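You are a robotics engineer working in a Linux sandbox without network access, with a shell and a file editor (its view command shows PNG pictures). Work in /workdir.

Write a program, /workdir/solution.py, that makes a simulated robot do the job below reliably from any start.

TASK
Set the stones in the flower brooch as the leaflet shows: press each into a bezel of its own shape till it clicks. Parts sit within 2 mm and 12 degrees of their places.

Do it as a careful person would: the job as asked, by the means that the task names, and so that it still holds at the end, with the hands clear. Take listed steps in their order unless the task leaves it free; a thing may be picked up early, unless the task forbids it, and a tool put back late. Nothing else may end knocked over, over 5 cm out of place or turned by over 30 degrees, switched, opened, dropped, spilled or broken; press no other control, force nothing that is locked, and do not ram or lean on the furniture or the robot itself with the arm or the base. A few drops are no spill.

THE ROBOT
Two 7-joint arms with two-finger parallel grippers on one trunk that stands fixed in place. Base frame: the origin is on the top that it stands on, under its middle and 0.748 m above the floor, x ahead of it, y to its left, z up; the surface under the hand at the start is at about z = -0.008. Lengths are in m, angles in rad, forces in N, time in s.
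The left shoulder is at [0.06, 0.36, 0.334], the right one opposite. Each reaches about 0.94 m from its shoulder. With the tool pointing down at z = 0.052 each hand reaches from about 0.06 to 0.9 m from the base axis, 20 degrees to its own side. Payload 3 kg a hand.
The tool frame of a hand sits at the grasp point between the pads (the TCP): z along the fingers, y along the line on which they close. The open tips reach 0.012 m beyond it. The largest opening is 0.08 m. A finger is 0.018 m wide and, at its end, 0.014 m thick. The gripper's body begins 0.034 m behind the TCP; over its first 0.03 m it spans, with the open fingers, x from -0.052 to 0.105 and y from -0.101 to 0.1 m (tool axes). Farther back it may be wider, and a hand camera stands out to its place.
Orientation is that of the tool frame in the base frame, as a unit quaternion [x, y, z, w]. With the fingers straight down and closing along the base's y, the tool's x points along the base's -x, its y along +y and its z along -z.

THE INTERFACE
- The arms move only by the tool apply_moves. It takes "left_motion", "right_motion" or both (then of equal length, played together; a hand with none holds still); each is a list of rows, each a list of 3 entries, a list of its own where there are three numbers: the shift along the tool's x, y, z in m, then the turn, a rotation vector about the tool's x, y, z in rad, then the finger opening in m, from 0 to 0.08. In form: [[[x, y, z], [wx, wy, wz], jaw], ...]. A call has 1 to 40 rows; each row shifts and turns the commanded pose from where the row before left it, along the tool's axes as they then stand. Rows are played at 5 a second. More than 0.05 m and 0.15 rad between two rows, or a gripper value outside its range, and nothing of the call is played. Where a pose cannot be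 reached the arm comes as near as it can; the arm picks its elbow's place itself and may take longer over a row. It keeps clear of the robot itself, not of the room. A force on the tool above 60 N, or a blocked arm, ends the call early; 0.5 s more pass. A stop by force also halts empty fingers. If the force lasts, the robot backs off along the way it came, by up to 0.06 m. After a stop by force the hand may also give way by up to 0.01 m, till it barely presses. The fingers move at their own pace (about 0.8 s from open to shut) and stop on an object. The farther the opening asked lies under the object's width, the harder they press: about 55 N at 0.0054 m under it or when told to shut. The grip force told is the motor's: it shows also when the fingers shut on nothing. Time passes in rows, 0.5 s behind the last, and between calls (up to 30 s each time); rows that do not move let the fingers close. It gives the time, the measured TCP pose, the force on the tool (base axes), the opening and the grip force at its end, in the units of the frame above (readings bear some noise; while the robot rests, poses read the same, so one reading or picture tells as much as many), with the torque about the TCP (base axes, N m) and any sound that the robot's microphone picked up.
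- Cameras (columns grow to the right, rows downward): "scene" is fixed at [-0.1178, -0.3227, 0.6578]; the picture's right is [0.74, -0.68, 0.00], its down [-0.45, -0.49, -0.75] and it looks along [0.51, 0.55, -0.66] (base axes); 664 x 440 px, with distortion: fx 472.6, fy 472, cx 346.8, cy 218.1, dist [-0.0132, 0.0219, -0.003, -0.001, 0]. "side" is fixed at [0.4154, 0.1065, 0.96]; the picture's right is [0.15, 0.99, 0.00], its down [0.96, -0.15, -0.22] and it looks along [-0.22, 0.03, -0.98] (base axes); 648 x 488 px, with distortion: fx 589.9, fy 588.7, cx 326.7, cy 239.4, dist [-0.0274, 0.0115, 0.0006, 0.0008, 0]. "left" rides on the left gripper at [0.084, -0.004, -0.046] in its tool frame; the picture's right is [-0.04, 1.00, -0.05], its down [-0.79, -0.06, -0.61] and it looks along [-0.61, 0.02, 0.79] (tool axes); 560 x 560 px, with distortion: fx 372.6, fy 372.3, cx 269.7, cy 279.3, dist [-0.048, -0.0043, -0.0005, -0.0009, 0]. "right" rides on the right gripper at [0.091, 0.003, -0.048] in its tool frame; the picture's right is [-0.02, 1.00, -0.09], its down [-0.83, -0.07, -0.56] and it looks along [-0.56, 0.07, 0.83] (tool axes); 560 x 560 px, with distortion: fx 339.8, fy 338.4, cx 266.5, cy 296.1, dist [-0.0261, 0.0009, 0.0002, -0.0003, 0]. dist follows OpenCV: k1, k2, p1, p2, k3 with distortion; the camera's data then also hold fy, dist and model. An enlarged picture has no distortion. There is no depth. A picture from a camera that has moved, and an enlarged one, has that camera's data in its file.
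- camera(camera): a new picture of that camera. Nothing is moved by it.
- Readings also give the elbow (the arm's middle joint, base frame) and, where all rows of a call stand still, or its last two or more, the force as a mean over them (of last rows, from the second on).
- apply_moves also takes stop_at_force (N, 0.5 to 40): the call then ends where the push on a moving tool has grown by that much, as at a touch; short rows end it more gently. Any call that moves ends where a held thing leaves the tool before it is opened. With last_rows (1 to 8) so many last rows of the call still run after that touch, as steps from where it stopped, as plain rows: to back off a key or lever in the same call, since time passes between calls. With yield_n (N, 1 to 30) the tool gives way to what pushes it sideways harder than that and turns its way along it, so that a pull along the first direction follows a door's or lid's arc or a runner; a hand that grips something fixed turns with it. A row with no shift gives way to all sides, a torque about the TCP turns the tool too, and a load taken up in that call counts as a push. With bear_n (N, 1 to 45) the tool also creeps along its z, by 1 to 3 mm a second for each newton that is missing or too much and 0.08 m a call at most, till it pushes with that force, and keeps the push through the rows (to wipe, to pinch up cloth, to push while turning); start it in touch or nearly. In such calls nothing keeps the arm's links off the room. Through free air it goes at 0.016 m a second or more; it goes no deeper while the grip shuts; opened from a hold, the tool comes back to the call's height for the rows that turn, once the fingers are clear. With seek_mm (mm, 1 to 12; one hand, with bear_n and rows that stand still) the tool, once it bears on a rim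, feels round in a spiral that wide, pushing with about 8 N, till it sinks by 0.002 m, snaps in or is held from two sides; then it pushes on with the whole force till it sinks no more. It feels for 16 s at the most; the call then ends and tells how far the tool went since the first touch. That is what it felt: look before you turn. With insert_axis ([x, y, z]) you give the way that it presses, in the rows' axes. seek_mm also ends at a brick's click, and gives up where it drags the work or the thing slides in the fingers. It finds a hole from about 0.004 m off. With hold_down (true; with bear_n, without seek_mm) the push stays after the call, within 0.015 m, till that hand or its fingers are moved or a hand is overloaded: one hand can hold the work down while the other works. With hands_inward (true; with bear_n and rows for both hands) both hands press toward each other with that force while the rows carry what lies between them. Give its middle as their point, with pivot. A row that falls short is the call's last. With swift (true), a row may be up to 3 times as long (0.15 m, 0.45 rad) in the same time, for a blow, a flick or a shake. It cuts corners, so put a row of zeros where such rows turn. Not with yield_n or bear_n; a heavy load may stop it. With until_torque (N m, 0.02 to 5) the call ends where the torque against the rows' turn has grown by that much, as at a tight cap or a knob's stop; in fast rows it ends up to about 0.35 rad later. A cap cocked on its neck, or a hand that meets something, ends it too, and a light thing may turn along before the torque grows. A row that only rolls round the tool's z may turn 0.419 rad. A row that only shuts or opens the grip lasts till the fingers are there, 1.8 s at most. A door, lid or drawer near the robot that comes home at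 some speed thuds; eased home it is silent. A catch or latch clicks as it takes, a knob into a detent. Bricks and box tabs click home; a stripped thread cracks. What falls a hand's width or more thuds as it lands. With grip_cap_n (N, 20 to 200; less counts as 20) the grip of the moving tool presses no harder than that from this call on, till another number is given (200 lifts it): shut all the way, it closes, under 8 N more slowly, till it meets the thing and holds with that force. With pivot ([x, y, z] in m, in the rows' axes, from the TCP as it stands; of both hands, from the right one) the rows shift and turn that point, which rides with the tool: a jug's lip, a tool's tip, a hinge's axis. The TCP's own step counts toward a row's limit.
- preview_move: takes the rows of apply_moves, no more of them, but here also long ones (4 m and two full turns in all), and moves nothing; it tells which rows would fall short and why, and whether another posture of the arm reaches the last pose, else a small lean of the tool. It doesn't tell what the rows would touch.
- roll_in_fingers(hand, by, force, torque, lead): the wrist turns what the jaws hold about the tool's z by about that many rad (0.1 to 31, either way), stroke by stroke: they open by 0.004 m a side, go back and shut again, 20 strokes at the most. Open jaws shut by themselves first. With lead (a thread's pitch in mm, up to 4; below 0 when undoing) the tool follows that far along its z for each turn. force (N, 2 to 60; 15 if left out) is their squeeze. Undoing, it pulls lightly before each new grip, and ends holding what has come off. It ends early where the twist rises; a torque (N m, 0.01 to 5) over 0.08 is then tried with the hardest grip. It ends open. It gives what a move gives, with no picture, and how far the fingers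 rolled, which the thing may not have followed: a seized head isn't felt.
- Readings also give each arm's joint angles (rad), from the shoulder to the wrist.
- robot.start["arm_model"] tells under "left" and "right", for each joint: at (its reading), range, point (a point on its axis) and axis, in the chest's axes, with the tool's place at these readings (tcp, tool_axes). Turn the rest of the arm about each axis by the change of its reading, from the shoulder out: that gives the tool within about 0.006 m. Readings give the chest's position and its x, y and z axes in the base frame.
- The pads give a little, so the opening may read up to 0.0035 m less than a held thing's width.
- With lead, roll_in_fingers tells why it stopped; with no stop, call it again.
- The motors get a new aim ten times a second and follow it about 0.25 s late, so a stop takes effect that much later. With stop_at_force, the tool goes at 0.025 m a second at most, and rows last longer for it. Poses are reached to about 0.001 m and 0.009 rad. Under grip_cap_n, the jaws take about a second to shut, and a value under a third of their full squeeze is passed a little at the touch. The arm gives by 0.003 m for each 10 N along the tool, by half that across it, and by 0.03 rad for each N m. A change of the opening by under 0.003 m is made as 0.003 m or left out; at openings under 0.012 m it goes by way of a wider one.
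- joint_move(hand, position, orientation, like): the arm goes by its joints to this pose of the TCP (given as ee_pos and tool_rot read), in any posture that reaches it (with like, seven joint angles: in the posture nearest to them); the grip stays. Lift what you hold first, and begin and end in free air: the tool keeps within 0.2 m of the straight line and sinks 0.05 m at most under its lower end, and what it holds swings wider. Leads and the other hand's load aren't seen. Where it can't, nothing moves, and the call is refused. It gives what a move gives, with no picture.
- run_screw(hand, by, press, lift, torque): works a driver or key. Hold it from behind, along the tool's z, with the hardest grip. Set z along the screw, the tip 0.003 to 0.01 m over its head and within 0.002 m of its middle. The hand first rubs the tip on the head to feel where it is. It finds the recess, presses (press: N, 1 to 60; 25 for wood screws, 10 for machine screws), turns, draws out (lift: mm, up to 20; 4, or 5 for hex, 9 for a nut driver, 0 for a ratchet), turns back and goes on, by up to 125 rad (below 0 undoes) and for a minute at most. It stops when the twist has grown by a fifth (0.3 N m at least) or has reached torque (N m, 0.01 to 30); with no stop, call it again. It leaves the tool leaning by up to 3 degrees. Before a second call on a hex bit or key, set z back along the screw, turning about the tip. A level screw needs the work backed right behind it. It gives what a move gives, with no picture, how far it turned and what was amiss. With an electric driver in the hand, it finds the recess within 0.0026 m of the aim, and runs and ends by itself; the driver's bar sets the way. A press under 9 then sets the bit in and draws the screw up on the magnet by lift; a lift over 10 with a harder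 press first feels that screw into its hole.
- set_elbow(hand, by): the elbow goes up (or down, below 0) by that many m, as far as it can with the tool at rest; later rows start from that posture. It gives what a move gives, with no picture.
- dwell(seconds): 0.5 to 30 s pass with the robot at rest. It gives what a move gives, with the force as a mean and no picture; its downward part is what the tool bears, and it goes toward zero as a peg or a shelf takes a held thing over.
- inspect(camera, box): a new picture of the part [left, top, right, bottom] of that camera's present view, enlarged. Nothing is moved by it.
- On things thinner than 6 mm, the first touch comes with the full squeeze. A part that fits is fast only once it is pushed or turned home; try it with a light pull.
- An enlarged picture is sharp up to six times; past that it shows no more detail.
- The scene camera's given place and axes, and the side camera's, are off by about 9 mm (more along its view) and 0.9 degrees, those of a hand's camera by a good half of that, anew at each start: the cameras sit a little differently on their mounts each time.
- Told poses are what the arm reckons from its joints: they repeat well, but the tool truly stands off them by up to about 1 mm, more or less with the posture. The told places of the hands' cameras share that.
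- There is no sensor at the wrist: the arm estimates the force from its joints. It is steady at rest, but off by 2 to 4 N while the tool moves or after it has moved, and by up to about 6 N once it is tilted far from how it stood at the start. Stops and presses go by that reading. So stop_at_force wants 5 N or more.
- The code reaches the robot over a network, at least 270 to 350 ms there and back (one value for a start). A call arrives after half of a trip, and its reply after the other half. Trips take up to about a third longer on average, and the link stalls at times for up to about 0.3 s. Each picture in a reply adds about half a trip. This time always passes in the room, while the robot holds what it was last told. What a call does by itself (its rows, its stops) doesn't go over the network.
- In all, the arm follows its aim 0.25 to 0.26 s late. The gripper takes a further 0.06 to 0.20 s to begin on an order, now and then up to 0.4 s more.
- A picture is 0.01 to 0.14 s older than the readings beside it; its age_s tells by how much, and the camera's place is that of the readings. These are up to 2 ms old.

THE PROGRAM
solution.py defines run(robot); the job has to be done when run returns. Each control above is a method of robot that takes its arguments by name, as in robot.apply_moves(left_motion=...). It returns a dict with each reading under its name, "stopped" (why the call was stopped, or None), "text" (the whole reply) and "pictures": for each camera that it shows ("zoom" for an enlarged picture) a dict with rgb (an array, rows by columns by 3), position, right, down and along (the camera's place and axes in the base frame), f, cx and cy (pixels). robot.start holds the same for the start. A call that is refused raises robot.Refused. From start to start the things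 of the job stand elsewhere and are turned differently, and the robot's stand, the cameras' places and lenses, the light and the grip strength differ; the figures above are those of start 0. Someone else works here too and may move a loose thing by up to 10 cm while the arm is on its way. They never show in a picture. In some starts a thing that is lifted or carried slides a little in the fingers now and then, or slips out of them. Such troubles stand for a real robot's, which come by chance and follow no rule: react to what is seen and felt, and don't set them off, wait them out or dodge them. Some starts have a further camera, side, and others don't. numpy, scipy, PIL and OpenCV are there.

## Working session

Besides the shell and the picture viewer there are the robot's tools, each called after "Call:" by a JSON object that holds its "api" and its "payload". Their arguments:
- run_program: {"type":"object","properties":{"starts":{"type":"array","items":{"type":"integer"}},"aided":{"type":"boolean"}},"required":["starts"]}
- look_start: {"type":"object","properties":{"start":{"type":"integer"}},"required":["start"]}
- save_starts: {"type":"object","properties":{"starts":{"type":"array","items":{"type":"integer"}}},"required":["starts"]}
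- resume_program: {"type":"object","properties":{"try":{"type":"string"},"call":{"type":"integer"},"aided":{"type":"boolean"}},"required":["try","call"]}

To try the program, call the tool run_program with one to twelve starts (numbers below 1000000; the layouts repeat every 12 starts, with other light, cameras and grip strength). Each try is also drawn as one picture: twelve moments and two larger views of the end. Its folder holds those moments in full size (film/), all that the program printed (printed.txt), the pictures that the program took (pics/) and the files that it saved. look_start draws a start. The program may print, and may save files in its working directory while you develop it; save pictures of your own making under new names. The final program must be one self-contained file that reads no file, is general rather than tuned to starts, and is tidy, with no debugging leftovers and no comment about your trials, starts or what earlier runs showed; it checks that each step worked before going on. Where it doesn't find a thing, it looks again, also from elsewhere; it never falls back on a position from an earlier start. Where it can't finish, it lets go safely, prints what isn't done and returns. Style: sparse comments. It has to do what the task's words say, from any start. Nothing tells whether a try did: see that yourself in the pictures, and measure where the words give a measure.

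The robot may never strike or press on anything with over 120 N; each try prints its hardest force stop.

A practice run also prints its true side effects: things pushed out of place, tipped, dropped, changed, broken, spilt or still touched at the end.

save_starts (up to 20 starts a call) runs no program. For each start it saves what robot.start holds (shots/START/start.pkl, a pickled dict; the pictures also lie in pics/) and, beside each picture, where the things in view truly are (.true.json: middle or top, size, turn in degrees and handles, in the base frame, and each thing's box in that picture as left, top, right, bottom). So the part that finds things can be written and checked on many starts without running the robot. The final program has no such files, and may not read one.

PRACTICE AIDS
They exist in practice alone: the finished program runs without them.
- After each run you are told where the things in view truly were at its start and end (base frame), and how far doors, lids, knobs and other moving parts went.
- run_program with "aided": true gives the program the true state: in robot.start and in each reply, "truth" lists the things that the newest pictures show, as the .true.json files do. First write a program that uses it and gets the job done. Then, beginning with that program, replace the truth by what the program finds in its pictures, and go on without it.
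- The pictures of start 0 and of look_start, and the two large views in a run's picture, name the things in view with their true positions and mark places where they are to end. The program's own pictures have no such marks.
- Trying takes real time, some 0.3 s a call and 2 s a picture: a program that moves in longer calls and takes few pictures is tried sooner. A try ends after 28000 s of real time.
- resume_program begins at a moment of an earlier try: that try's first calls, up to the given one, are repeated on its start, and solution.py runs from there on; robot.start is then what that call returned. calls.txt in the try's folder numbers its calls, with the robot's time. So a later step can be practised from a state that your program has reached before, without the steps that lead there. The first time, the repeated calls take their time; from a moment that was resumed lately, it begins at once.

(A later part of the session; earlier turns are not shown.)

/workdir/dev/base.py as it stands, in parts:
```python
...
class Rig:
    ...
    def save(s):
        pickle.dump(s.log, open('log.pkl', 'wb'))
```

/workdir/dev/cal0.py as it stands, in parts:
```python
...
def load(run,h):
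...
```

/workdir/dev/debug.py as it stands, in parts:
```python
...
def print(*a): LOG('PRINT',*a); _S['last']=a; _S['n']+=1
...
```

Call:
{"api": "run_program", "payload": {"starts": [2400,2401,2402,2403,2404,2405,2406,2407,2408,2409,2410,2411], "aided": false}}

```text
start 2400: the program ran to its end; ended at 808 s after 498 calls; force stops 0; side effects: none; picture: runs/036_start2400/film.png
truly, at the start (base frame, m): blue petal stone middle [0.447, 0.024, -0.003], turned -119.0 degrees; blue petal stone middle [0.103, 0.241, -0.003], turned -159.0 degrees; blue petal stone middle [0.351, -0.029, 0.009], turned -164.0 degrees; blue petal stone middle [0.418, 0.073, -0.003], turned -164.0 degrees; blue petal stone middle [0.349, 0.188, 0.009], turned 92.0 degrees; green leaf stone middle [0.356, 0.083, 0.009], turned -124.0 degrees; green leaf stone middle [0.365, 0.276, 0.009], turned -146.0 degrees; pink bud stone middle [0.218, 0.045, 0.009], turned 146.0 degrees; pink bud stone middle [0.107, -0.045, -0.003], turned -47.0 degrees; brooch pearl middle [0.215, 0.204, 0.011], turned -60.0 degrees; leaflet middle [0.648, -0.316, 0.127], turned -81.0 degrees; leaflet middle [0.579, 0.139, 0.127], turned -87.0 degrees; pink tiara crystal middle [0.389, -0.178, 0.008], turned -46.0 degrees; green tiara crystal middle [0.393, -0.226, 0.008], turned -66.0 degrees; purple cloth middle [0.423, 0.726, 0.015], its own corners [[0.414, 0.737, -0.008], [0.392, 0.629, 0.004], [0.386, 0.68, 0.048], [0.488, 0.845, -0.008]], 26% lying open; round tiara pearl middle [0.349, -0.23, 0.009], turned -86.0 degrees
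truly, at the end (base frame, m): blue petal stone middle [0.274, 0.167, 0.026], turned -85.0 degrees; blue petal stone middle [0.293, 0.121, 0.026], turned 129.0 degrees; blue petal stone middle [0.3, 0.151, 0.026], turned -158.0 degrees; blue petal stone middle [0.263, 0.119, 0.026], turned 58.0 degrees; blue petal stone middle [0.251, 0.147, 0.026], turned -13.0 degrees; green leaf stone middle [0.262, 0.083, 0.026], turned -136.0 degrees; green leaf stone middle [0.299, 0.085, 0.026], turned -37.0 degrees; pink bud stone middle [0.296, 0.059, 0.026], turned -177.0 degrees; pink bud stone middle [0.269, 0.057, 0.026], turned 4.0 degrees; brooch pearl middle [0.276, 0.141, 0.028], turned -56.0 degrees; leaflet middle [0.648, -0.316, 0.127], turned -81.0 degrees; purple cloth middle [0.423, 0.726, 0.015], its own corners [[0.414, 0.737, -0.008], [0.392, 0.629, 0.004], [0.386, 0.68, 0.048], [0.488, 0.845, -0.008]], 26% lying open; green tiara crystal middle [0.393, -0.226, 0.008], turned -66.0 degrees; pink tiara crystal middle [0.389, -0.178, 0.008], turned -46.0 degrees; round tiara pearl middle [0.349, -0.23, 0.009], turned -86.0 degrees
petal: the stone is no longer under the hand
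petal: no stone shows where one was expected
all stones are set

start 2401: the program ran to its end; ended at 749 s after 471 calls; force stops 0; side effects: none; picture: runs/036_start2401/film.png
truly, at the start (base frame, m): blue petal stone middle [0.351, 0.158, 0.015], turned -39.0 degrees; blue petal stone middle [0.139, 0.19, 0.004], turned 51.0 degrees; blue petal stone middle [0.316, -0.072, 0.015], turned -95.0 degrees; blue petal stone middle [0.123, -0.084, 0.004], turned -60.0 degrees; blue petal stone middle [0.146, 0.108, 0.004], turned -90.0 degrees; green leaf stone middle [0.095, 0.069, 0.004], turned -114.0 degrees; green leaf stone middle [0.386, -0.054, 0.004], turned -92.0 degrees; pink bud stone middle [0.365, 0.014, 0.015], turned -142.0 degrees; pink bud stone middle [0.333, 0.261, 0.015], turned -16.0 degrees; brooch pearl middle [0.278, 0.36, 0.005], turned 145.0 degrees; leaflet middle [0.523, 0.131, 0.127], turned -96.0 degrees; leaflet middle [0.56, -0.42, 0.127], turned -92.0 degrees; pink tiara crystal middle [0.322, -0.168, 0.015], turned -56.0 degrees; green tiara crystal middle [0.318, -0.216, 0.015], turned -76.0 degrees; purple cloth middle [0.51, 0.686, 0.022], its own corners [[0.502, 0.698, -0.001], [0.463, 0.595, 0.011], [0.465, 0.647, 0.055], [0.594, 0.792, -0.001]], 26% lying open; round tiara pearl middle [0.273, -0.212, 0.016], turned -96.0 degrees
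truly, at the end (base frame, m): blue petal stone middle [0.245, 0.123, 0.03], turned -24.0 degrees; blue petal stone middle [0.278, 0.093, 0.03], turned 120.0 degrees; blue petal stone middle [0.269, 0.137, 0.03], turned -95.0 degrees; blue petal stone middle [0.251, 0.095, 0.03], turned 48.0 degrees; blue petal stone middle [0.289, 0.118, 0.03], turned -168.0 degrees; green leaf stone middle [0.278, 0.06, 0.03], turned 134.0 degrees; green leaf stone middle [0.245, 0.063, 0.03], turned 34.0 degrees; pink bud stone middle [0.271, 0.037, 0.03], turned -97.0 degrees; pink bud stone middle [0.247, 0.04, 0.03], turned 24.0 degrees; brooch pearl middle [0.266, 0.113, 0.032], turned 153.0 degrees; leaflet middle [0.56, -0.42, 0.127], turned -92.0 degrees; purple cloth middle [0.51, 0.686, 0.022], its own corners [[0.502, 0.698, -0.001], [0.463, 0.595, 0.011], [0.465, 0.647, 0.055], [0.594, 0.792, -0.001]], 26% lying open; green tiara crystal middle [0.318, -0.216, 0.015], turned -76.0 degrees
all stones are set

start 2402: the program ran to its end; ended at 634 s after 416 calls; force stops 0; side effects: none; picture: runs/036_start2402/film.png
truly, at the start (base frame, m): blue petal stone middle [0.23, 0.081, 0.012], turned 5.0 degrees; blue petal stone middle [0.365, 0.25, 0.012], turned -140.0 degrees; blue petal stone middle [0.396, 0.046, 0.012], turned 40.0 degrees; blue petal stone middle [0.173, 0.034, 0.0], turned 23.0 degrees; blue petal stone middle [0.403, 0.24, 0.012], turned 159.0 degrees; green leaf stone middle [0.078, 0.103, 0.0], turned -107.0 degrees; green leaf stone middle [0.37, 0.164, 0.012], turned -169.0 degrees; pink bud stone middle [0.065, 0.209, 0.0], turned 35.0 degrees; pink bud stone middle [0.163, 0.188, 0.0], turned -154.0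 degrees; brooch pearl middle [0.33, 0.387, 0.001], turned 2.0 degrees; purple cloth middle [0.433, 0.727, 0.018], its own corners [[0.423, 0.737, -0.005], [0.403, 0.629, 0.007], [0.395, 0.681, 0.051], [0.497, 0.846, -0.005]], 26% lying open; leaflet middle [0.632, 0.162, 0.125], turned -85.0 degrees; leaflet middle [0.656, -0.285, 0.125], turned -78.0 degrees; pink tiara crystal middle [0.393, -0.138, 0.011], turned -38.0 degrees; green tiara crystal middle [0.403, -0.184, 0.011], turned -58.0 degrees; round tiara pearl middle [0.361, -0.194, 0.012], turned -78.0 degrees
truly, at the end (base frame, m): blue petal stone middle [0.27, 0.149, 0.028], turned -15.0 degrees; blue petal stone middle [0.317, 0.152, 0.028], turned -160.0 degrees; blue petal stone middle [0.28, 0.122, 0.028], turned 57.0 degrees; blue petal stone middle [0.292, 0.168, 0.028], turned -86.0 degrees; blue petal stone middle [0.309, 0.124, 0.028], turned 129.0 degrees; green leaf stone middle [0.313, 0.09, 0.028], turned 143.0 degrees; green leaf stone middle [0.279, 0.088, 0.028], turned -137.0 degrees; pink bud stone middle [0.285, 0.064, 0.028], turned 153.0 degrees; pink bud stone middle [0.31, 0.065, 0.028], turned -176.0 degrees; brooch pearl middle [0.294, 0.143, 0.029], turned 5.0 degrees; leaflet middle [0.656, -0.285, 0.125], turned -78.0 degrees; purple cloth middle [0.433, 0.727, 0.018], its own corners [[0.423, 0.737, -0.005], [0.403, 0.629, 0.007], [0.395, 0.681, 0.051], [0.497, 0.846, -0.005]], 26% lying open; green tiara crystal middle [0.403, -0.184, 0.011], turned -58.0 degrees; round tiara pearl middle [0.361, -0.194, 0.012], turned -78.0 degrees; pink tiara crystal middle [0.393, -0.138, 0.011], turned -38.0 degrees; blue project board middle [0.367, -0.312, 0.004], turned -78.0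 degrees
petal: the stone is no longer under the hand
petal: no stone shows where one was expected
all stones are set

start 2403: the program ran to its end; ended at 618 s after 372 calls; force stops 0; side effects: none; picture: runs/036_start2403/film.png
truly, at the start (base frame, m): blue petal stone middle [0.208, -0.054, 0.015], turned -48.0 degrees; blue petal stone middle [0.206, 0.219, 0.002], turned -53.0 degrees; blue petal stone middle [0.423, 0.212, 0.015], turned -19.0 degrees; blue petal stone middle [0.295, -0.075, 0.015], turned -161.0 degrees; blue petal stone middle [0.115, 0.099, 0.002], turned 146.0 degrees; green leaf stone middle [0.342, -0.092, 0.015], turned 109.0 degrees; green leaf stone middle [0.086, 0.146, 0.002], turned 140.0 degrees; pink bud stone middle [0.397, 0.229, 0.015], turned 141.0 degrees; pink bud stone middle [0.437, 0.057, 0.002], turned -27.0 degrees; brooch pearl middle [0.2, 0.139, 0.004], turned -48.0 degrees; leaflet middle [0.572, 0.078, 0.132], turned -93.0 degrees; purple cloth middle [0.519, 0.686, 0.02], its own corners [[0.511, 0.697, -0.003], [0.474, 0.594, 0.009], [0.474, 0.646, 0.053], [0.6, 0.794, -0.003]], 26% lying open; leaflet middle [0.603, -0.365, 0.132], turned -94.0 degrees; pink tiara crystal middle [0.387, -0.185, 0.013], turned -54.0 degrees; green tiara crystal middle [0.384, -0.232, 0.013], turned -74.0 degrees; round tiara pearl middle [0.34, -0.23, 0.014], turned -94.0 degrees
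truly, at the end (base frame, m): blue petal stone middle [0.268, 0.114, 0.032], turned -23.0 degrees; blue petal stone middle [0.274, 0.084, 0.032], turned 49.0 degrees; blue petal stone middle [0.294, 0.13, 0.032], turned -95.0 degrees; blue petal stone middle [0.317, 0.11, 0.032], turned -167.0 degrees; blue petal stone middle [0.305, 0.082, 0.032], turned 120.0 degrees; green leaf stone middle [0.305, 0.046, 0.032], turned 135.0 degrees; green leaf stone middle [0.268, 0.049, 0.032], turned 35.0 degrees; pink bud stone middle [0.297, 0.02, 0.032], turned 144.0 degrees; pink bud stone middle [0.271, 0.023, 0.032], turned 115.0 degrees; brooch pearl middle [0.292, 0.104, 0.033], turned -52.0 degrees; leaflet middle [0.603, -0.365, 0.132], turned -94.0 degrees; green tiara crystal middle [0.384, -0.232, 0.013], turned -74.0 degrees; pink tiara crystal middle [0.387, -0.185, 0.013], turned -54.0 degrees; purple cloth middle [0.519, 0.686, 0.02], its own corners [[0.511, 0.697, -0.003], [0.474, 0.594, 0.009], [0.474, 0.646, 0.053], [0.6, 0.794, -0.003]], 26% lying open; round tiara pearl middle [0.34, -0.23, 0.014], turned -94.0 degrees
all stones are set

start 2404: the program ran to its end; ended at 598 s after 399 calls; force stops 0; side effects: none; picture: runs/036_start2404/film.png
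truly, at the start (base frame, m): blue petal stone middle [0.186, 0.172, -0.003], turned -63.0 degrees; blue petal stone middle [0.431, 0.159, 0.01], turned 98.0 degrees; blue petal stone middle [0.491, -0.101, -0.003], turned -33.0 degrees; blue petal stone middle [0.164, 0.009, -0.003], turned 55.0 degrees; blue petal stone middle [0.411, -0.039, 0.01], turned 114.0 degrees; green leaf stone middle [0.475, 0.161, -0.003], turned -113.0 degrees; green leaf stone middle [0.189, 0.093, -0.003], turned -68.0 degrees; pink bud stone middle [0.452, 0.023, -0.003], turned -115.0 degrees; pink bud stone middle [0.425, 0.117, 0.01], turned 26.0 degrees; brooch pearl middle [0.421, 0.248, 0.011], turned -137.0 degrees; leaflet middle [0.599, -0.361, 0.121], turned -95.0 degrees; pink tiara crystal middle [0.369, -0.158, 0.008], turned -62.0 degrees; leaflet middle [0.606, 0.185, 0.121], turned -96.0 degrees; green tiara crystal middle [0.359, -0.207, 0.008], turned -82.0 degrees; round tiara pearl middle [0.314, -0.198, 0.01], turned -102.0 degrees; round tiara pearl middle [0.28, -0.144, 0.01], turned -102.0 degrees
truly, at the end (base frame, m): blue petal stone middle [0.294, 0.162, 0.026], turned -26.0 degrees; blue petal stone middle [0.33, 0.127, 0.026], turned 118.0 degrees; blue petal stone middle [0.321, 0.177, 0.026], turned -97.0 degrees; blue petal stone middle [0.3, 0.131, 0.026], turned 47.0 degrees; blue petal stone middle [0.344, 0.155, 0.026], turned -170.0 degrees; green leaf stone middle [0.292, 0.096, 0.026], turned 32.0 degrees; green leaf stone middle [0.328, 0.091, 0.026], turned -47.0 degrees; pink bud stone middle [0.293, 0.069, 0.026], turned 22.0 degrees; pink bud stone middle [0.32, 0.066, 0.026], turned 81.0 degrees; brooch pearl middle [0.318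, 0.151, 0.028], turned -145.0 degrees; leaflet middle [0.599, -0.361, 0.121], turned -95.0 degrees; green tiara crystal middle [0.359, -0.207, 0.008], turned -82.0 degrees; pink tiara crystal middle [0.369, -0.158, 0.008], turned -62.0 degrees
all stones are set

start 2405: the program ran to its end; ended at 887 s after 571 calls; force stops 0; side effects: none; picture: runs/036_start2405/film.png
truly, at the start (base frame, m): blue petal stone middle [0.49, 0.156, 0.005], turned -98.0 degrees; blue petal stone middle [0.279, 0.549, 0.005], turned -173.0 degrees; blue petal stone middle [0.446, 0.057, 0.005], turned -116.0 degrees; blue petal stone middle [0.23, 0.426, 0.005], turned 123.0 degrees; blue petal stone middle [0.319, 0.087, 0.005], turned 140.0 degrees; green leaf stone middle [0.165, 0.237, 0.005], turned 45.0 degrees; green leaf stone middle [0.483, 0.428, 0.017], turned -163.0 degrees; pink bud stone middle [0.22, 0.283, 0.005], turned 169.0 degrees; pink bud stone middle [0.256, 0.385, 0.005], turned 168.0 degrees; brooch pearl middle [0.385, 0.378, 0.018], turned -59.0 degrees; leaflet middle [0.596, -0.208, 0.135], turned -103.0 degrees; pink tiara crystal middle [0.376, 0.025, 0.017], turned -63.0 degrees; leaflet middle [0.675, 0.282, 0.135], turned -107.0 degrees; green tiara crystal middle [0.365, -0.024, 0.017], turned -83.0 degrees; round tiara pearl middle [0.32, -0.014, 0.018], turned -103.0 degrees; brooch frame middle [0.347, 0.292, 0.025], turned -103.0 degrees
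truly, at the end (base frame, m): blue petal stone middle [0.332, 0.327, 0.032], turned -32.0 degrees; blue petal stone middle [0.377, 0.317, 0.032], turned -175.0 degrees; blue petal stone middle [0.362, 0.292, 0.032], turned 112.0 degrees; blue petal stone middle [0.358, 0.338, 0.032], turned -103.0 degrees; blue petal stone middle [0.334, 0.299, 0.032], turned 40.0 degrees; green leaf stone middle [0.324, 0.267, 0.032], turned -153.0 degrees; green leaf stone middle [0.357, 0.259, 0.032], turned 126.0 degrees; pink bud stone middle [0.347, 0.237, 0.032], turned 137.0 degrees; pink bud stone middle [0.322, 0.243, 0.032], turned -163.0 degrees; brooch pearl middle [0.353, 0.315, 0.033], turned -174.0 degrees; leaflet middle [0.596, -0.208, 0.135], turned -103.0 degrees; large blue tiara crystal middle [0.316, -0.261, 0.018], turned -43.0 degrees
pearl: no stone shows where one was expected
all stones are set

start 2406: the program ran to its end; ended at 731 s after 467 calls; force stops 0; side effects: none; picture: runs/036_start2406/film.png
truly, at the start (base frame, m): blue petal stone middle [0.491, 0.199, -0.002], turned -37.0 degrees; blue petal stone middle [0.196, 0.34, -0.002], turned 137.0 degrees; blue petal stone middle [0.25, 0.181, 0.009], turned -164.0 degrees; blue petal stone middle [0.429, 0.366, 0.009], turned -143.0 degrees; blue petal stone middle [0.479, 0.125, -0.002], turned -8.0 degrees; green leaf stone middle [0.493, 0.244, -0.002], turned -9.0 degrees; green leaf stone middle [0.362, 0.164, 0.009], turned 44.0 degrees; pink bud stone middle [0.178, 0.2, -0.002], turned 160.0 degrees; pink bud stone middle [0.088, 0.153, -0.002], turned 80.0 degrees; brooch pearl middle [0.488, 0.295, -0.001], turned -37.0 degrees; leaflet middle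 [0.653, 0.286, 0.128], turned -96.0 degrees; leaflet middle [0.636, -0.202, 0.128], turned -90.0 degrees; pink tiara crystal middle [0.335, -0.008, 0.009], turned -43.0 degrees; green tiara crystal middle [0.341, -0.057, 0.009], turned -63.0 degrees; brooch frame middle [0.319, 0.265, 0.018], turned -92.0 degrees; black project board middle [0.338, 0.265, 0.005], turned -92.0 degrees
truly, at the end (base frame, m): blue petal stone middle [0.296, 0.299, 0.025], turned -19.0 degrees; blue petal stone middle [0.333, 0.27, 0.025], turned 124.0 degrees; blue petal stone middle [0.343, 0.297, 0.025], turned -164.0 degrees; blue petal stone middle [0.32, 0.315, 0.025], turned -92.0 degrees; blue petal stone middle [0.304, 0.271, 0.025], turned 53.0 degrees; green leaf stone middle [0.3, 0.236, 0.025], turned 38.0 degrees; green leaf stone middle [0.335, 0.235, 0.025], turned -42.0 degrees; pink bud stone middle [0.304, 0.212, 0.025], turned 147.0 degrees; pink bud stone middle [0.33, 0.211, 0.025], turned 87.0 degrees; brooch pearl middle [0.319, 0.29, 0.027], turned -38.0 degrees; leaflet middle [0.636, -0.202, 0.128], turned -90.0 degrees; large blue tiara crystal middle [0.376, -0.295, 0.01], turned -23.0 degrees
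petal: the stone is no longer under the hand
petal: no stone shows where one was expected
all stones are set

start 2407: the program ran to its end; ended at 765 s after 491 calls; force stops 0; side effects: none; picture: runs/036_start2407/film.png
truly, at the start (base frame, m): blue petal stone middle [0.096, 0.111, 0.002], turned -175.0 degrees; blue petal stone middle [0.017, 0.148, 0.002], turned 80.0 degrees; blue petal stone middle [0.354, 0.056, 0.014], turned -157.0 degrees; blue petal stone middle [0.291, 0.275, 0.002], turned -6.0 degrees; blue petal stone middle [0.11, 0.157, 0.002], turned -89.0 degrees; green leaf stone middle [0.387, 0.016, 0.014], turned 9.0 degrees; green leaf stone middle [0.368, 0.14, 0.014], turned 85.0 degrees; pink bud stone middle [0.462, 0.231, 0.002], turned -4.0 degrees; pink bud stone middle [0.357, -0.068, 0.014], turned -82.0 degrees; brooch pearl middle [0.151, 0.125, 0.003], turned 140.0 degrees; leaflet middle [0.611, 0.101, 0.129], turned -86.0 degrees; pink tiara crystal middle [0.446, -0.233, 0.014], turned -70.0 degrees; round tiara pearl middle [0.36, -0.206, 0.015], turned -110.0 degrees; round tiara pearl middle [0.316, -0.186, 0.015], turned -110.0 degrees; round tiara pearl middle [0.386, -0.264, 0.015], turned -110.0 degrees; green tiara crystal middle [0.429, -0.28, 0.014], turned -90.0 degrees
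truly, at the end (base frame, m): blue petal stone middle [0.299, 0.101, 0.029], turned -162.0 degrees; blue petal stone middle [0.291, 0.074, 0.029], turned 126.0 degrees; blue petal stone middle [0.263, 0.074, 0.029], turned 55.0 degrees; blue petal stone middle [0.254, 0.101, 0.029], turned -17.0 degrees; blue petal stone middle [0.277, 0.117, 0.029], turned -89.0 degrees; green leaf stone middle [0.261, 0.041, 0.029], turned 41.0 degrees; green leaf stone middle [0.294, 0.041, 0.029], turned 141.0 degrees; pink bud stone middle [0.265, 0.017, 0.029], turned 120.0 degrees; pink bud stone middle [0.29, 0.018, 0.029], turned -59.0 degrees; brooch pearl middle [0.277, 0.093, 0.03], turned 21.0 degrees; leaflet middle [0.631, -0.336, 0.129], turned -89.0 degrees; pink tiara crystal middle [0.446, -0.233, 0.014], turned -70.0 degrees; purple cloth middle [0.453, 0.703, 0.02], its own corners [[0.444, 0.714, -0.002], [0.417, 0.608, 0.009], [0.413, 0.66, 0.053], [0.525, 0.818, -0.002]], 26% lying open; green tiara crystal middle [0.429, -0.28, 0.014], turned -90.0 degrees; round tiara pearl middle [0.386, -0.264, 0.015], turned -110.0 degrees; round tiara pearl middle [0.36, -0.206, 0.015], turned -110.0 degrees
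pearl: no stone shows where one was expected
pearl: a pose is out of reach
pearl: a pose is out of reach
all stones are set

start 2408: the program ran to its end; ended at 531 s after 349 calls; force stops 0; side effects: none; picture: runs/036_start2408/film.png
truly, at the start (base frame, m): blue petal stone middle [0.354, 0.114, 0.017], turned -46.0 degrees; blue petal stone middle [0.293, 0.285, 0.017], turned -175.0 degrees; blue petal stone middle [0.32, 0.214, 0.017], turned 53.0 degrees; blue petal stone middle [0.187, -0.059, 0.017], turned 148.0 degrees; blue petal stone middle [0.087, 0.197, 0.005], turned 107.0 degrees; green leaf stone middle [0.168, 0.124, 0.017], turned -42.0 degrees; green leaf stone middle [0.225, -0.037, 0.017], turned 110.0 degrees; pink bud stone middle [0.098, 0.063, 0.005], turned -43.0 degrees; pink bud stone middle [0.265, -0.089, 0.005], turned 166.0 degrees; brooch pearl middle [0.305, 0.04, 0.018], turned -55.0 degrees; leaflet middle [0.55, 0.17, 0.128], turned -88.0 degrees; purple cloth middle [0.462, 0.72, 0.023], its own corners [[0.453, 0.731, 0.0], [0.419, 0.627, 0.012], [0.418, 0.679, 0.056], [0.541, 0.83, 0.0]], 26% lying open; pink tiara crystal middle [0.309, -0.143, 0.016], turned -53.0 degrees; green tiara crystal middle [0.307, -0.191, 0.016], turned -73.0 degrees; brooch frame middle [0.24, 0.119, 0.025], turned -93.0 degrees; black project board middle [0.259, 0.12, 0.013], turned -93.0 degrees
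truly, at the end (base frame, m): blue petal stone middle [0.218, 0.152, 0.032], turned -22.0 degrees; blue petal stone middle [0.265, 0.15, 0.032], turned -165.0 degrees; blue petal stone middle [0.226, 0.124, 0.032], turned 51.0 degrees; blue petal stone middle [0.255, 0.123, 0.032], turned 122.0 degrees; blue petal stone middle [0.242, 0.168, 0.032], turned -93.0 degrees; green leaf stone middle [0.221, 0.091, 0.032], turned 36.0 degrees; green leaf stone middle [0.256, 0.089, 0.032], turned 137.0 degrees; pink bud stone middle [0.225, 0.066, 0.032], turned -92.0 degrees; pink bud stone middle [0.25, 0.065, 0.032], turned 118.0 degrees; brooch pearl middle [0.241, 0.143, 0.034], turned -28.0 degrees; leaflet middle [0.565, -0.355, 0.128], turned -94.0 degrees; purple cloth middle [0.462, 0.72, 0.023], its own corners [[0.453, 0.731, 0.0], [0.419, 0.627, 0.012], [0.418, 0.679, 0.056], [0.541, 0.83, 0.0]], 26% lying open
all stones are set

start 2409: the program ran to its end; ended at 720 s after 473 calls; force stops 0; side effects: none; picture: runs/036_start2409/film.png
truly, at the start (base frame, m): blue petal stone middle [0.379, 0.054, 0.014], turned 122.0 degrees; blue petal stone middle [0.49, 0.163, 0.001], turned 46.0 degrees; blue petal stone middle [0.466, 0.067, 0.001], turned 26.0 degrees; blue petal stone middle [0.424, 0.008, 0.014], turned 76.0 degrees; blue petal stone middle [0.328, 0.209, 0.014], turned 9.0 degrees; green leaf stone middle [0.484, 0.12, 0.001], turned 136.0 degrees; green leaf stone middle [0.193, 0.255, 0.001], turned 17.0 degrees; pink bud stone middle [0.393, 0.0, 0.014], turned 41.0 degrees; pink bud stone middle [0.397, 0.148, 0.014], turned 22.0 degrees; brooch pearl middle [0.458, 0.259, 0.016], turned 168.0 degrees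; leaflet middle [0.622, 0.094, 0.131], turned -99.0 degrees; purple cloth middle [0.587, 0.692, 0.019], its own corners [[0.58, 0.704, -0.004], [0.537, 0.603, 0.008], [0.541, 0.655, 0.052], [0.674, 0.796, -0.004]], 26% lying open; leaflet middle [0.575, -0.367, 0.131], turned -91.0 degrees; pink tiara crystal middle [0.368, -0.157, 0.012], turned -58.0 degrees
truly, at the end (base frame, m): blue petal stone middle [0.334, 0.108, 0.031], turned 118.0 degrees; blue petal stone middle [0.325, 0.157, 0.031], turned -98.0 degrees; blue petal stone middle [0.298, 0.142, 0.031], turned -26.0 degrees; blue petal stone middle [0.348, 0.136, 0.031], turned -170.0 degrees; blue petal stone middle [0.304, 0.112, 0.031], turned 46.0 degrees; green leaf stone middle [0.332, 0.071, 0.031], turned 132.0 degrees; green leaf stone middle [0.296, 0.076, 0.031], turned 32.0 degrees; pink bud stone middle [0.297, 0.049, 0.031], turned 113.0 degrees; pink bud stone middle [0.324, 0.046, 0.031], turned 52.0 degrees; brooch pearl middle [0.322, 0.131, 0.032], turned 162.0 degrees; leaflet middle [0.575, -0.367, 0.131], turned -91.0 degrees; green tiara crystal middle [0.362, -0.204, 0.012], turned -78.0 degrees; pink tiara crystal middle [0.368, -0.157, 0.012], turned -58.0 degrees; round tiara pearl middle [0.319, -0.199, 0.013], turned -98.0 degrees
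all stones are set

start 2410: the program ran to its end; ended at 755 s after 495 calls; force stops 0; side effects: none; picture: runs/036_start2410/film.png
truly, at the start (base frame, m): blue petal stone middle [0.28, 0.397, 0.01], turned 148.0 degrees; blue petal stone middle [0.392, 0.561, -0.002], turned -68.0 degrees; blue petal stone middle [0.344, 0.147, 0.01], turned -32.0 degrees; blue petal stone middle [0.459, 0.334, 0.01], turned 103.0 degrees; blue petal stone middle [0.263, 0.235, 0.01], turned 91.0 degrees; green leaf stone middle [0.405, 0.471, 0.01], turned 75.0 degrees; green leaf stone middle [0.182, 0.158, -0.002], turned 109.0 degrees; pink bud stone middle [0.381, 0.395, 0.01], turned 159.0 degrees; pink bud stone middle [0.484, 0.188, -0.002], turned 3.0 degrees; brooch pearl middle [0.273, 0.334, 0.011], turned -177.0 degrees; leaflet middle [0.569, -0.153, 0.129], turned -108.0 degrees; pink tiara crystal middle [0.376, 0.051, 0.01], turned -62.0 degrees; green tiara crystal middle [0.366, 0.002, 0.01], turned -82.0 degrees; round tiara pearl middle [0.321, 0.011, 0.011], turned -102.0 degrees; leaflet middle [0.706, 0.336, 0.129], turned -102.0 degrees; round tiara pearl middle [0.287, 0.066, 0.011], turned -102.0 degrees
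truly, at the end (base frame, m): blue petal stone middle [0.322, 0.342, 0.026], turned -32.0 degrees; blue petal stone middle [0.367, 0.331, 0.026], turned -176.0 degrees; blue petal stone middle [0.349, 0.353, 0.026], turned -103.0 degrees; blue petal stone middle [0.352, 0.307, 0.026], turned 113.0 degrees; blue petal stone middle [0.325, 0.313, 0.026], turned 41.0 degrees; green leaf stone middle [0.314, 0.281, 0.026], turned 27.0 degrees; green leaf stone middle [0.347, 0.273, 0.026], turned 126.0 degrees; pink bud stone middle [0.313, 0.257, 0.026], turned -103.0 degrees; pink bud stone middle [0.337, 0.251, 0.026], turned 45.0 degrees; brooch pearl middle [0.343, 0.329, 0.027], turned 170.0 degrees; leaflet middle [0.569, -0.153, 0.129], turned -108.0 degrees; large blue tiara crystal middle [0.318, -0.236, 0.011], turned -42.0 degrees
petal: no stone shows where one was expected
petal: no stone shows where one was expected
all stones are set

start 2411: the program ran to its end; ended at 787 s after 504 calls; force stops 0; side effects: none; picture: runs/036_start2411/film.png
truly, at the start (base frame, m): blue petal stone middle [0.303, -0.044, 0.015], turned -75.0 degrees; blue petal stone middle [0.07, 0.053, 0.002], turned -15.0 degrees; blue petal stone middle [0.367, -0.06, 0.015], turned 85.0 degrees; blue petal stone middle [0.284, 0.241, 0.015], turned 29.0 degrees; blue petal stone middle [0.113, 0.194, 0.002], turned -81.0 degrees; green leaf stone middle [0.229, -0.11, 0.015], turned 178.0 degrees; green leaf stone middle [0.338, 0.11, 0.015], turned 50.0 degrees; pink bud stone middle [0.345, 0.083, 0.015], turned 87.0 degrees; pink bud stone middle [0.218, 0.222, 0.015], turned -105.0 degrees; brooch pearl middle [0.3, 0.337, 0.003],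 turned -127.0 degrees; leaflet middle [0.525, 0.229, 0.129], turned -87.0 degrees; leaflet middle [0.682, -0.258, 0.129], turned -77.0 degrees; pink tiara crystal middle [0.405, -0.166, 0.012], turned -32.0 degrees; green tiara crystal middle [0.42, -0.211, 0.012], turned -52.0 degrees; round tiara pearl middle [0.378, -0.226, 0.013], turned -72.0 degrees
truly, at the end (base frame, m): blue petal stone middle [0.232, 0.13, 0.032], turned -77.0 degrees; blue petal stone middle [0.227, 0.078, 0.032], turned 67.0 degrees; blue petal stone middle [0.258, 0.085, 0.032], turned 139.0 degrees; blue petal stone middle [0.211, 0.106, 0.032], turned -5.0 degrees; green leaf stone middle [0.27, 0.05, 0.032], turned 153.0 degrees; green leaf stone middle [0.233, 0.041, 0.032], turned 52.0 degrees; pink bud stone middle [0.271, 0.022, 0.032], turned 73.0 degrees; pink bud stone middle [0.243, 0.016, 0.032], turned -137.0 degrees; brooch pearl middle [0.238, 0.103, 0.034], turned 76.0 degrees; leaflet middle [0.682, -0.258, 0.129], turned -77.0 degrees; green tiara crystal middle [0.42, -0.211, 0.012], turned -52.0 degrees; round tiara pearl middle [0.378, -0.226, 0.013], turned -72.0 degrees; pink tiara crystal middle [0.405, -0.166, 0.012], turned -32.0 degrees; green tiara crystal middle [0.332, -0.24, 0.012], turned -32.0 degrees; round tiara pearl middle [0.323, -0.196, 0.013], turned -72.0 degrees; tiara band middle [0.374, -0.352, 0.028], turned -72.0 degrees
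all stones are set
```

View /workdir/runs/036_start2411/film.png

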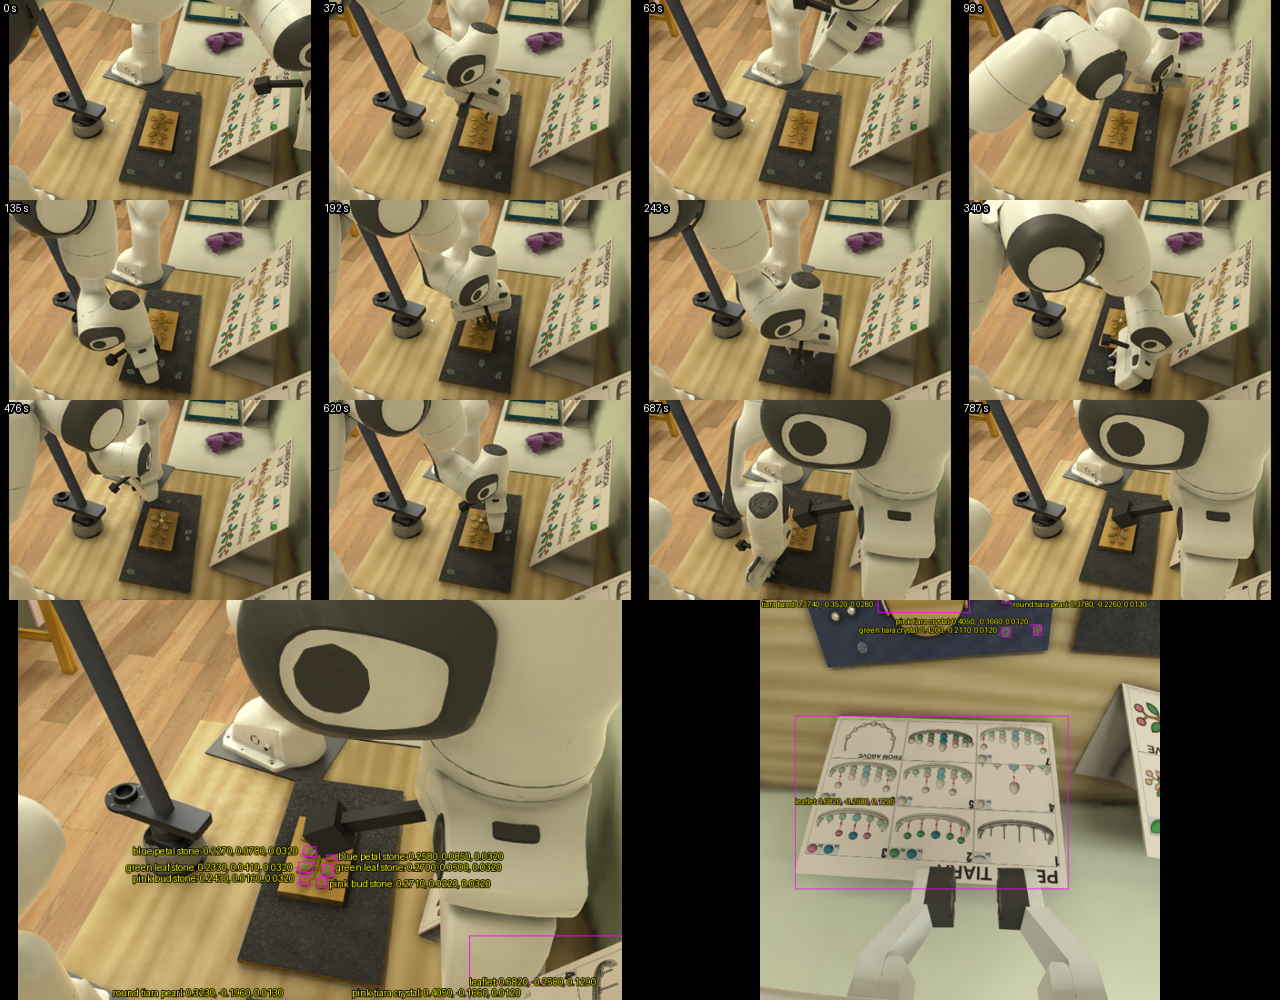

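```bash
cd /workdir && ls runs/036_start2411 runs/036_start2411/film; ls runs/036_start2411/pics | tail -8; for d in runs/036_*; do echo $d snaps=$(grep -o -i "snap" $d/calls.txt | wc -l) pops=$(grep -o -i -w "pop" $d/calls.txt | wc -l) thud=$(grep -o -i "thud" $d/calls.txt | wc -l); done; tail -15 runs/036_start2411/calls.txt | cut -c1-250
```

```text
runs/036_start2411:
calls.txt
film
film.png
pics
printed.txt
solution.py

runs/036_start2411/film:
00_0s.png
01_37s.png
02_63s.png
03_98s.png
04_135s.png
05_192s.png
06_243s.png
07_340s.png
08_476s.png
09_620s.png
10_687s.png
11_787s.png
535_zoom.json
535_zoom.png
539_zoom.json
539_zoom.png
548_zoom.json
548_zoom.png
549_zoom.json
549_zoom.png
runs/036_start2400 snaps=0 pops=0 thud=0
runs/036_start2401 snaps=0 pops=0 thud=0
runs/036_start2402 snaps=0 pops=0 thud=0
runs/036_start2403 snaps=0 pops=0 thud=0
runs/036_start2404 snaps=0 pops=0 thud=0
runs/036_start2405 snaps=0 pops=0 thud=0
runs/036_start2406 snaps=0 pops=0 thud=0
runs/036_start2407 snaps=0 pops=0 thud=0
runs/036_start2408 snaps=0 pops=0 thud=0
runs/036_start2409 snaps=0 pops=0 thud=0
runs/036_start2410 snaps=0 pops=0 thud=0
runs/036_start2411 snaps=0 pops=0 thud=0
490 766.9 s apply_moves
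491 768.1 s apply_moves
492 769.2 s joint_move
493 771.3 s joint_move
494 772.4 s joint_move
495 772.7 s inspect
496 773.2 s inspect
497 774.9 s apply_moves
498 775.9 s apply_moves
499 778.6 s apply_moves
500 779.6 s apply_moves
501 780.9 s apply_moves
502 782.1 s apply_moves
503 783.1 s joint_move
504 786.6 s joint_move
```

```bash
cd /workdir && cat runs/036_start2411/pics/548_zoom.json | head -c 900; python - <<'EOF'
from PIL import Image
import glob
fs=sorted(glob.glob('/workdir/runs/036_start2411/pics/*.png'))
print(fs[-14:])
im=Image.open('/workdir/runs/036_start2411/pics/548_zoom.png'); print(im.size)
EOF
```

```text
{"position": [0.1696, 0.0693, 0.1041], "right": [0.5697, 0.8203, -0.0497], "down": [0.6647, -0.4243, 0.6149], "along": [0.4833, -0.3834, -0.787], "f": 330.4, "cx": 283.2, "cy": 274.8, "age_s": 0.028}['/workdir/runs/036_start2411/pics/481_zoom.png', '/workdir/runs/036_start2411/pics/485_zoom.png', '/workdir/runs/036_start2411/pics/494_zoom.png', '/workdir/runs/036_start2411/pics/495_zoom.png', '/workdir/runs/036_start2411/pics/506_zoom.png', '/workdir/runs/036_start2411/pics/508_zoom.png', '/workdir/runs/036_start2411/pics/512_zoom.png', '/workdir/runs/036_start2411/pics/521_zoom.png', '/workdir/runs/036_start2411/pics/522_zoom.png', '/workdir/runs/036_start2411/pics/532_zoom.png', '/workdir/runs/036_start2411/pics/535_zoom.png', '/workdir/runs/036_start2411/pics/539_zoom.png', '/workdir/runs/036_start2411/pics/548_zoom.png', '/workdir/runs/036_start2411/pics/549_zoom.png']
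(560, 560)
```

View /workdir/runs/036_start2411/pics/548_zoom.png

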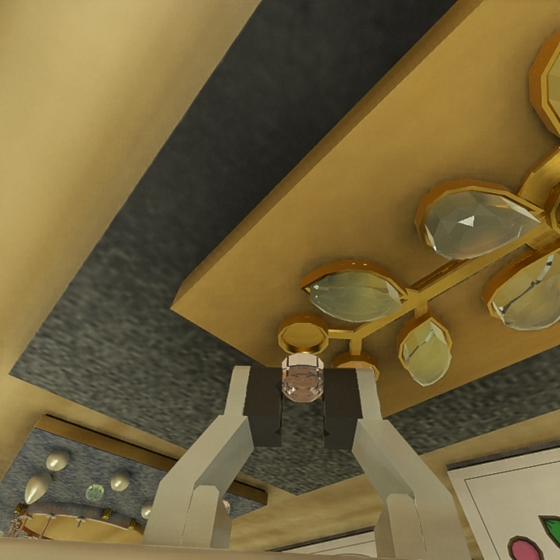

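```bash
cd /workdir && python - <<'EOF'
from PIL import Image, ImageDraw
import glob, json, numpy as np
fs=sorted(glob.glob('/workdir/runs/036_start2411/pics/*.json'))
P=np.array([0.2615,0.117,0.033])
out=[]
for f in fs:
    d=json.load(open(f)); im=Image.open(f[:-5]+'.png').convert('RGB')
    v=P-np.array(d['position']); x,y,z=v@d['right'],v@d['down'],v@d['along']
    if z<=0: continue
    u,w=d['f']*x/z+d['cx'],d['f']*y/z+d['cy']
    if 10<u<im.size[0]-10 and 10<w<im.size[1]-10:
        r=d['f']*0.04/z
        c=im.crop((int(u-r),int(w-r),int(u+r),int(w+r))).resize((320,320),Image.LANCZOS)
        D=ImageDraw.Draw(c); D.text((4,4),f.split('/')[-1],fill='red'); D.ellipse((100,100,220,220),outline='red')
        out.append(c)
out=out[-8:]
S=Image.new('RGB',(1280,640))
for i,c in enumerate(out): S.paste(c,((i%4)*320,(i//4)*320))
S.save('tmp/p5_2411.png')
EOF
```

```text
(no output)
```

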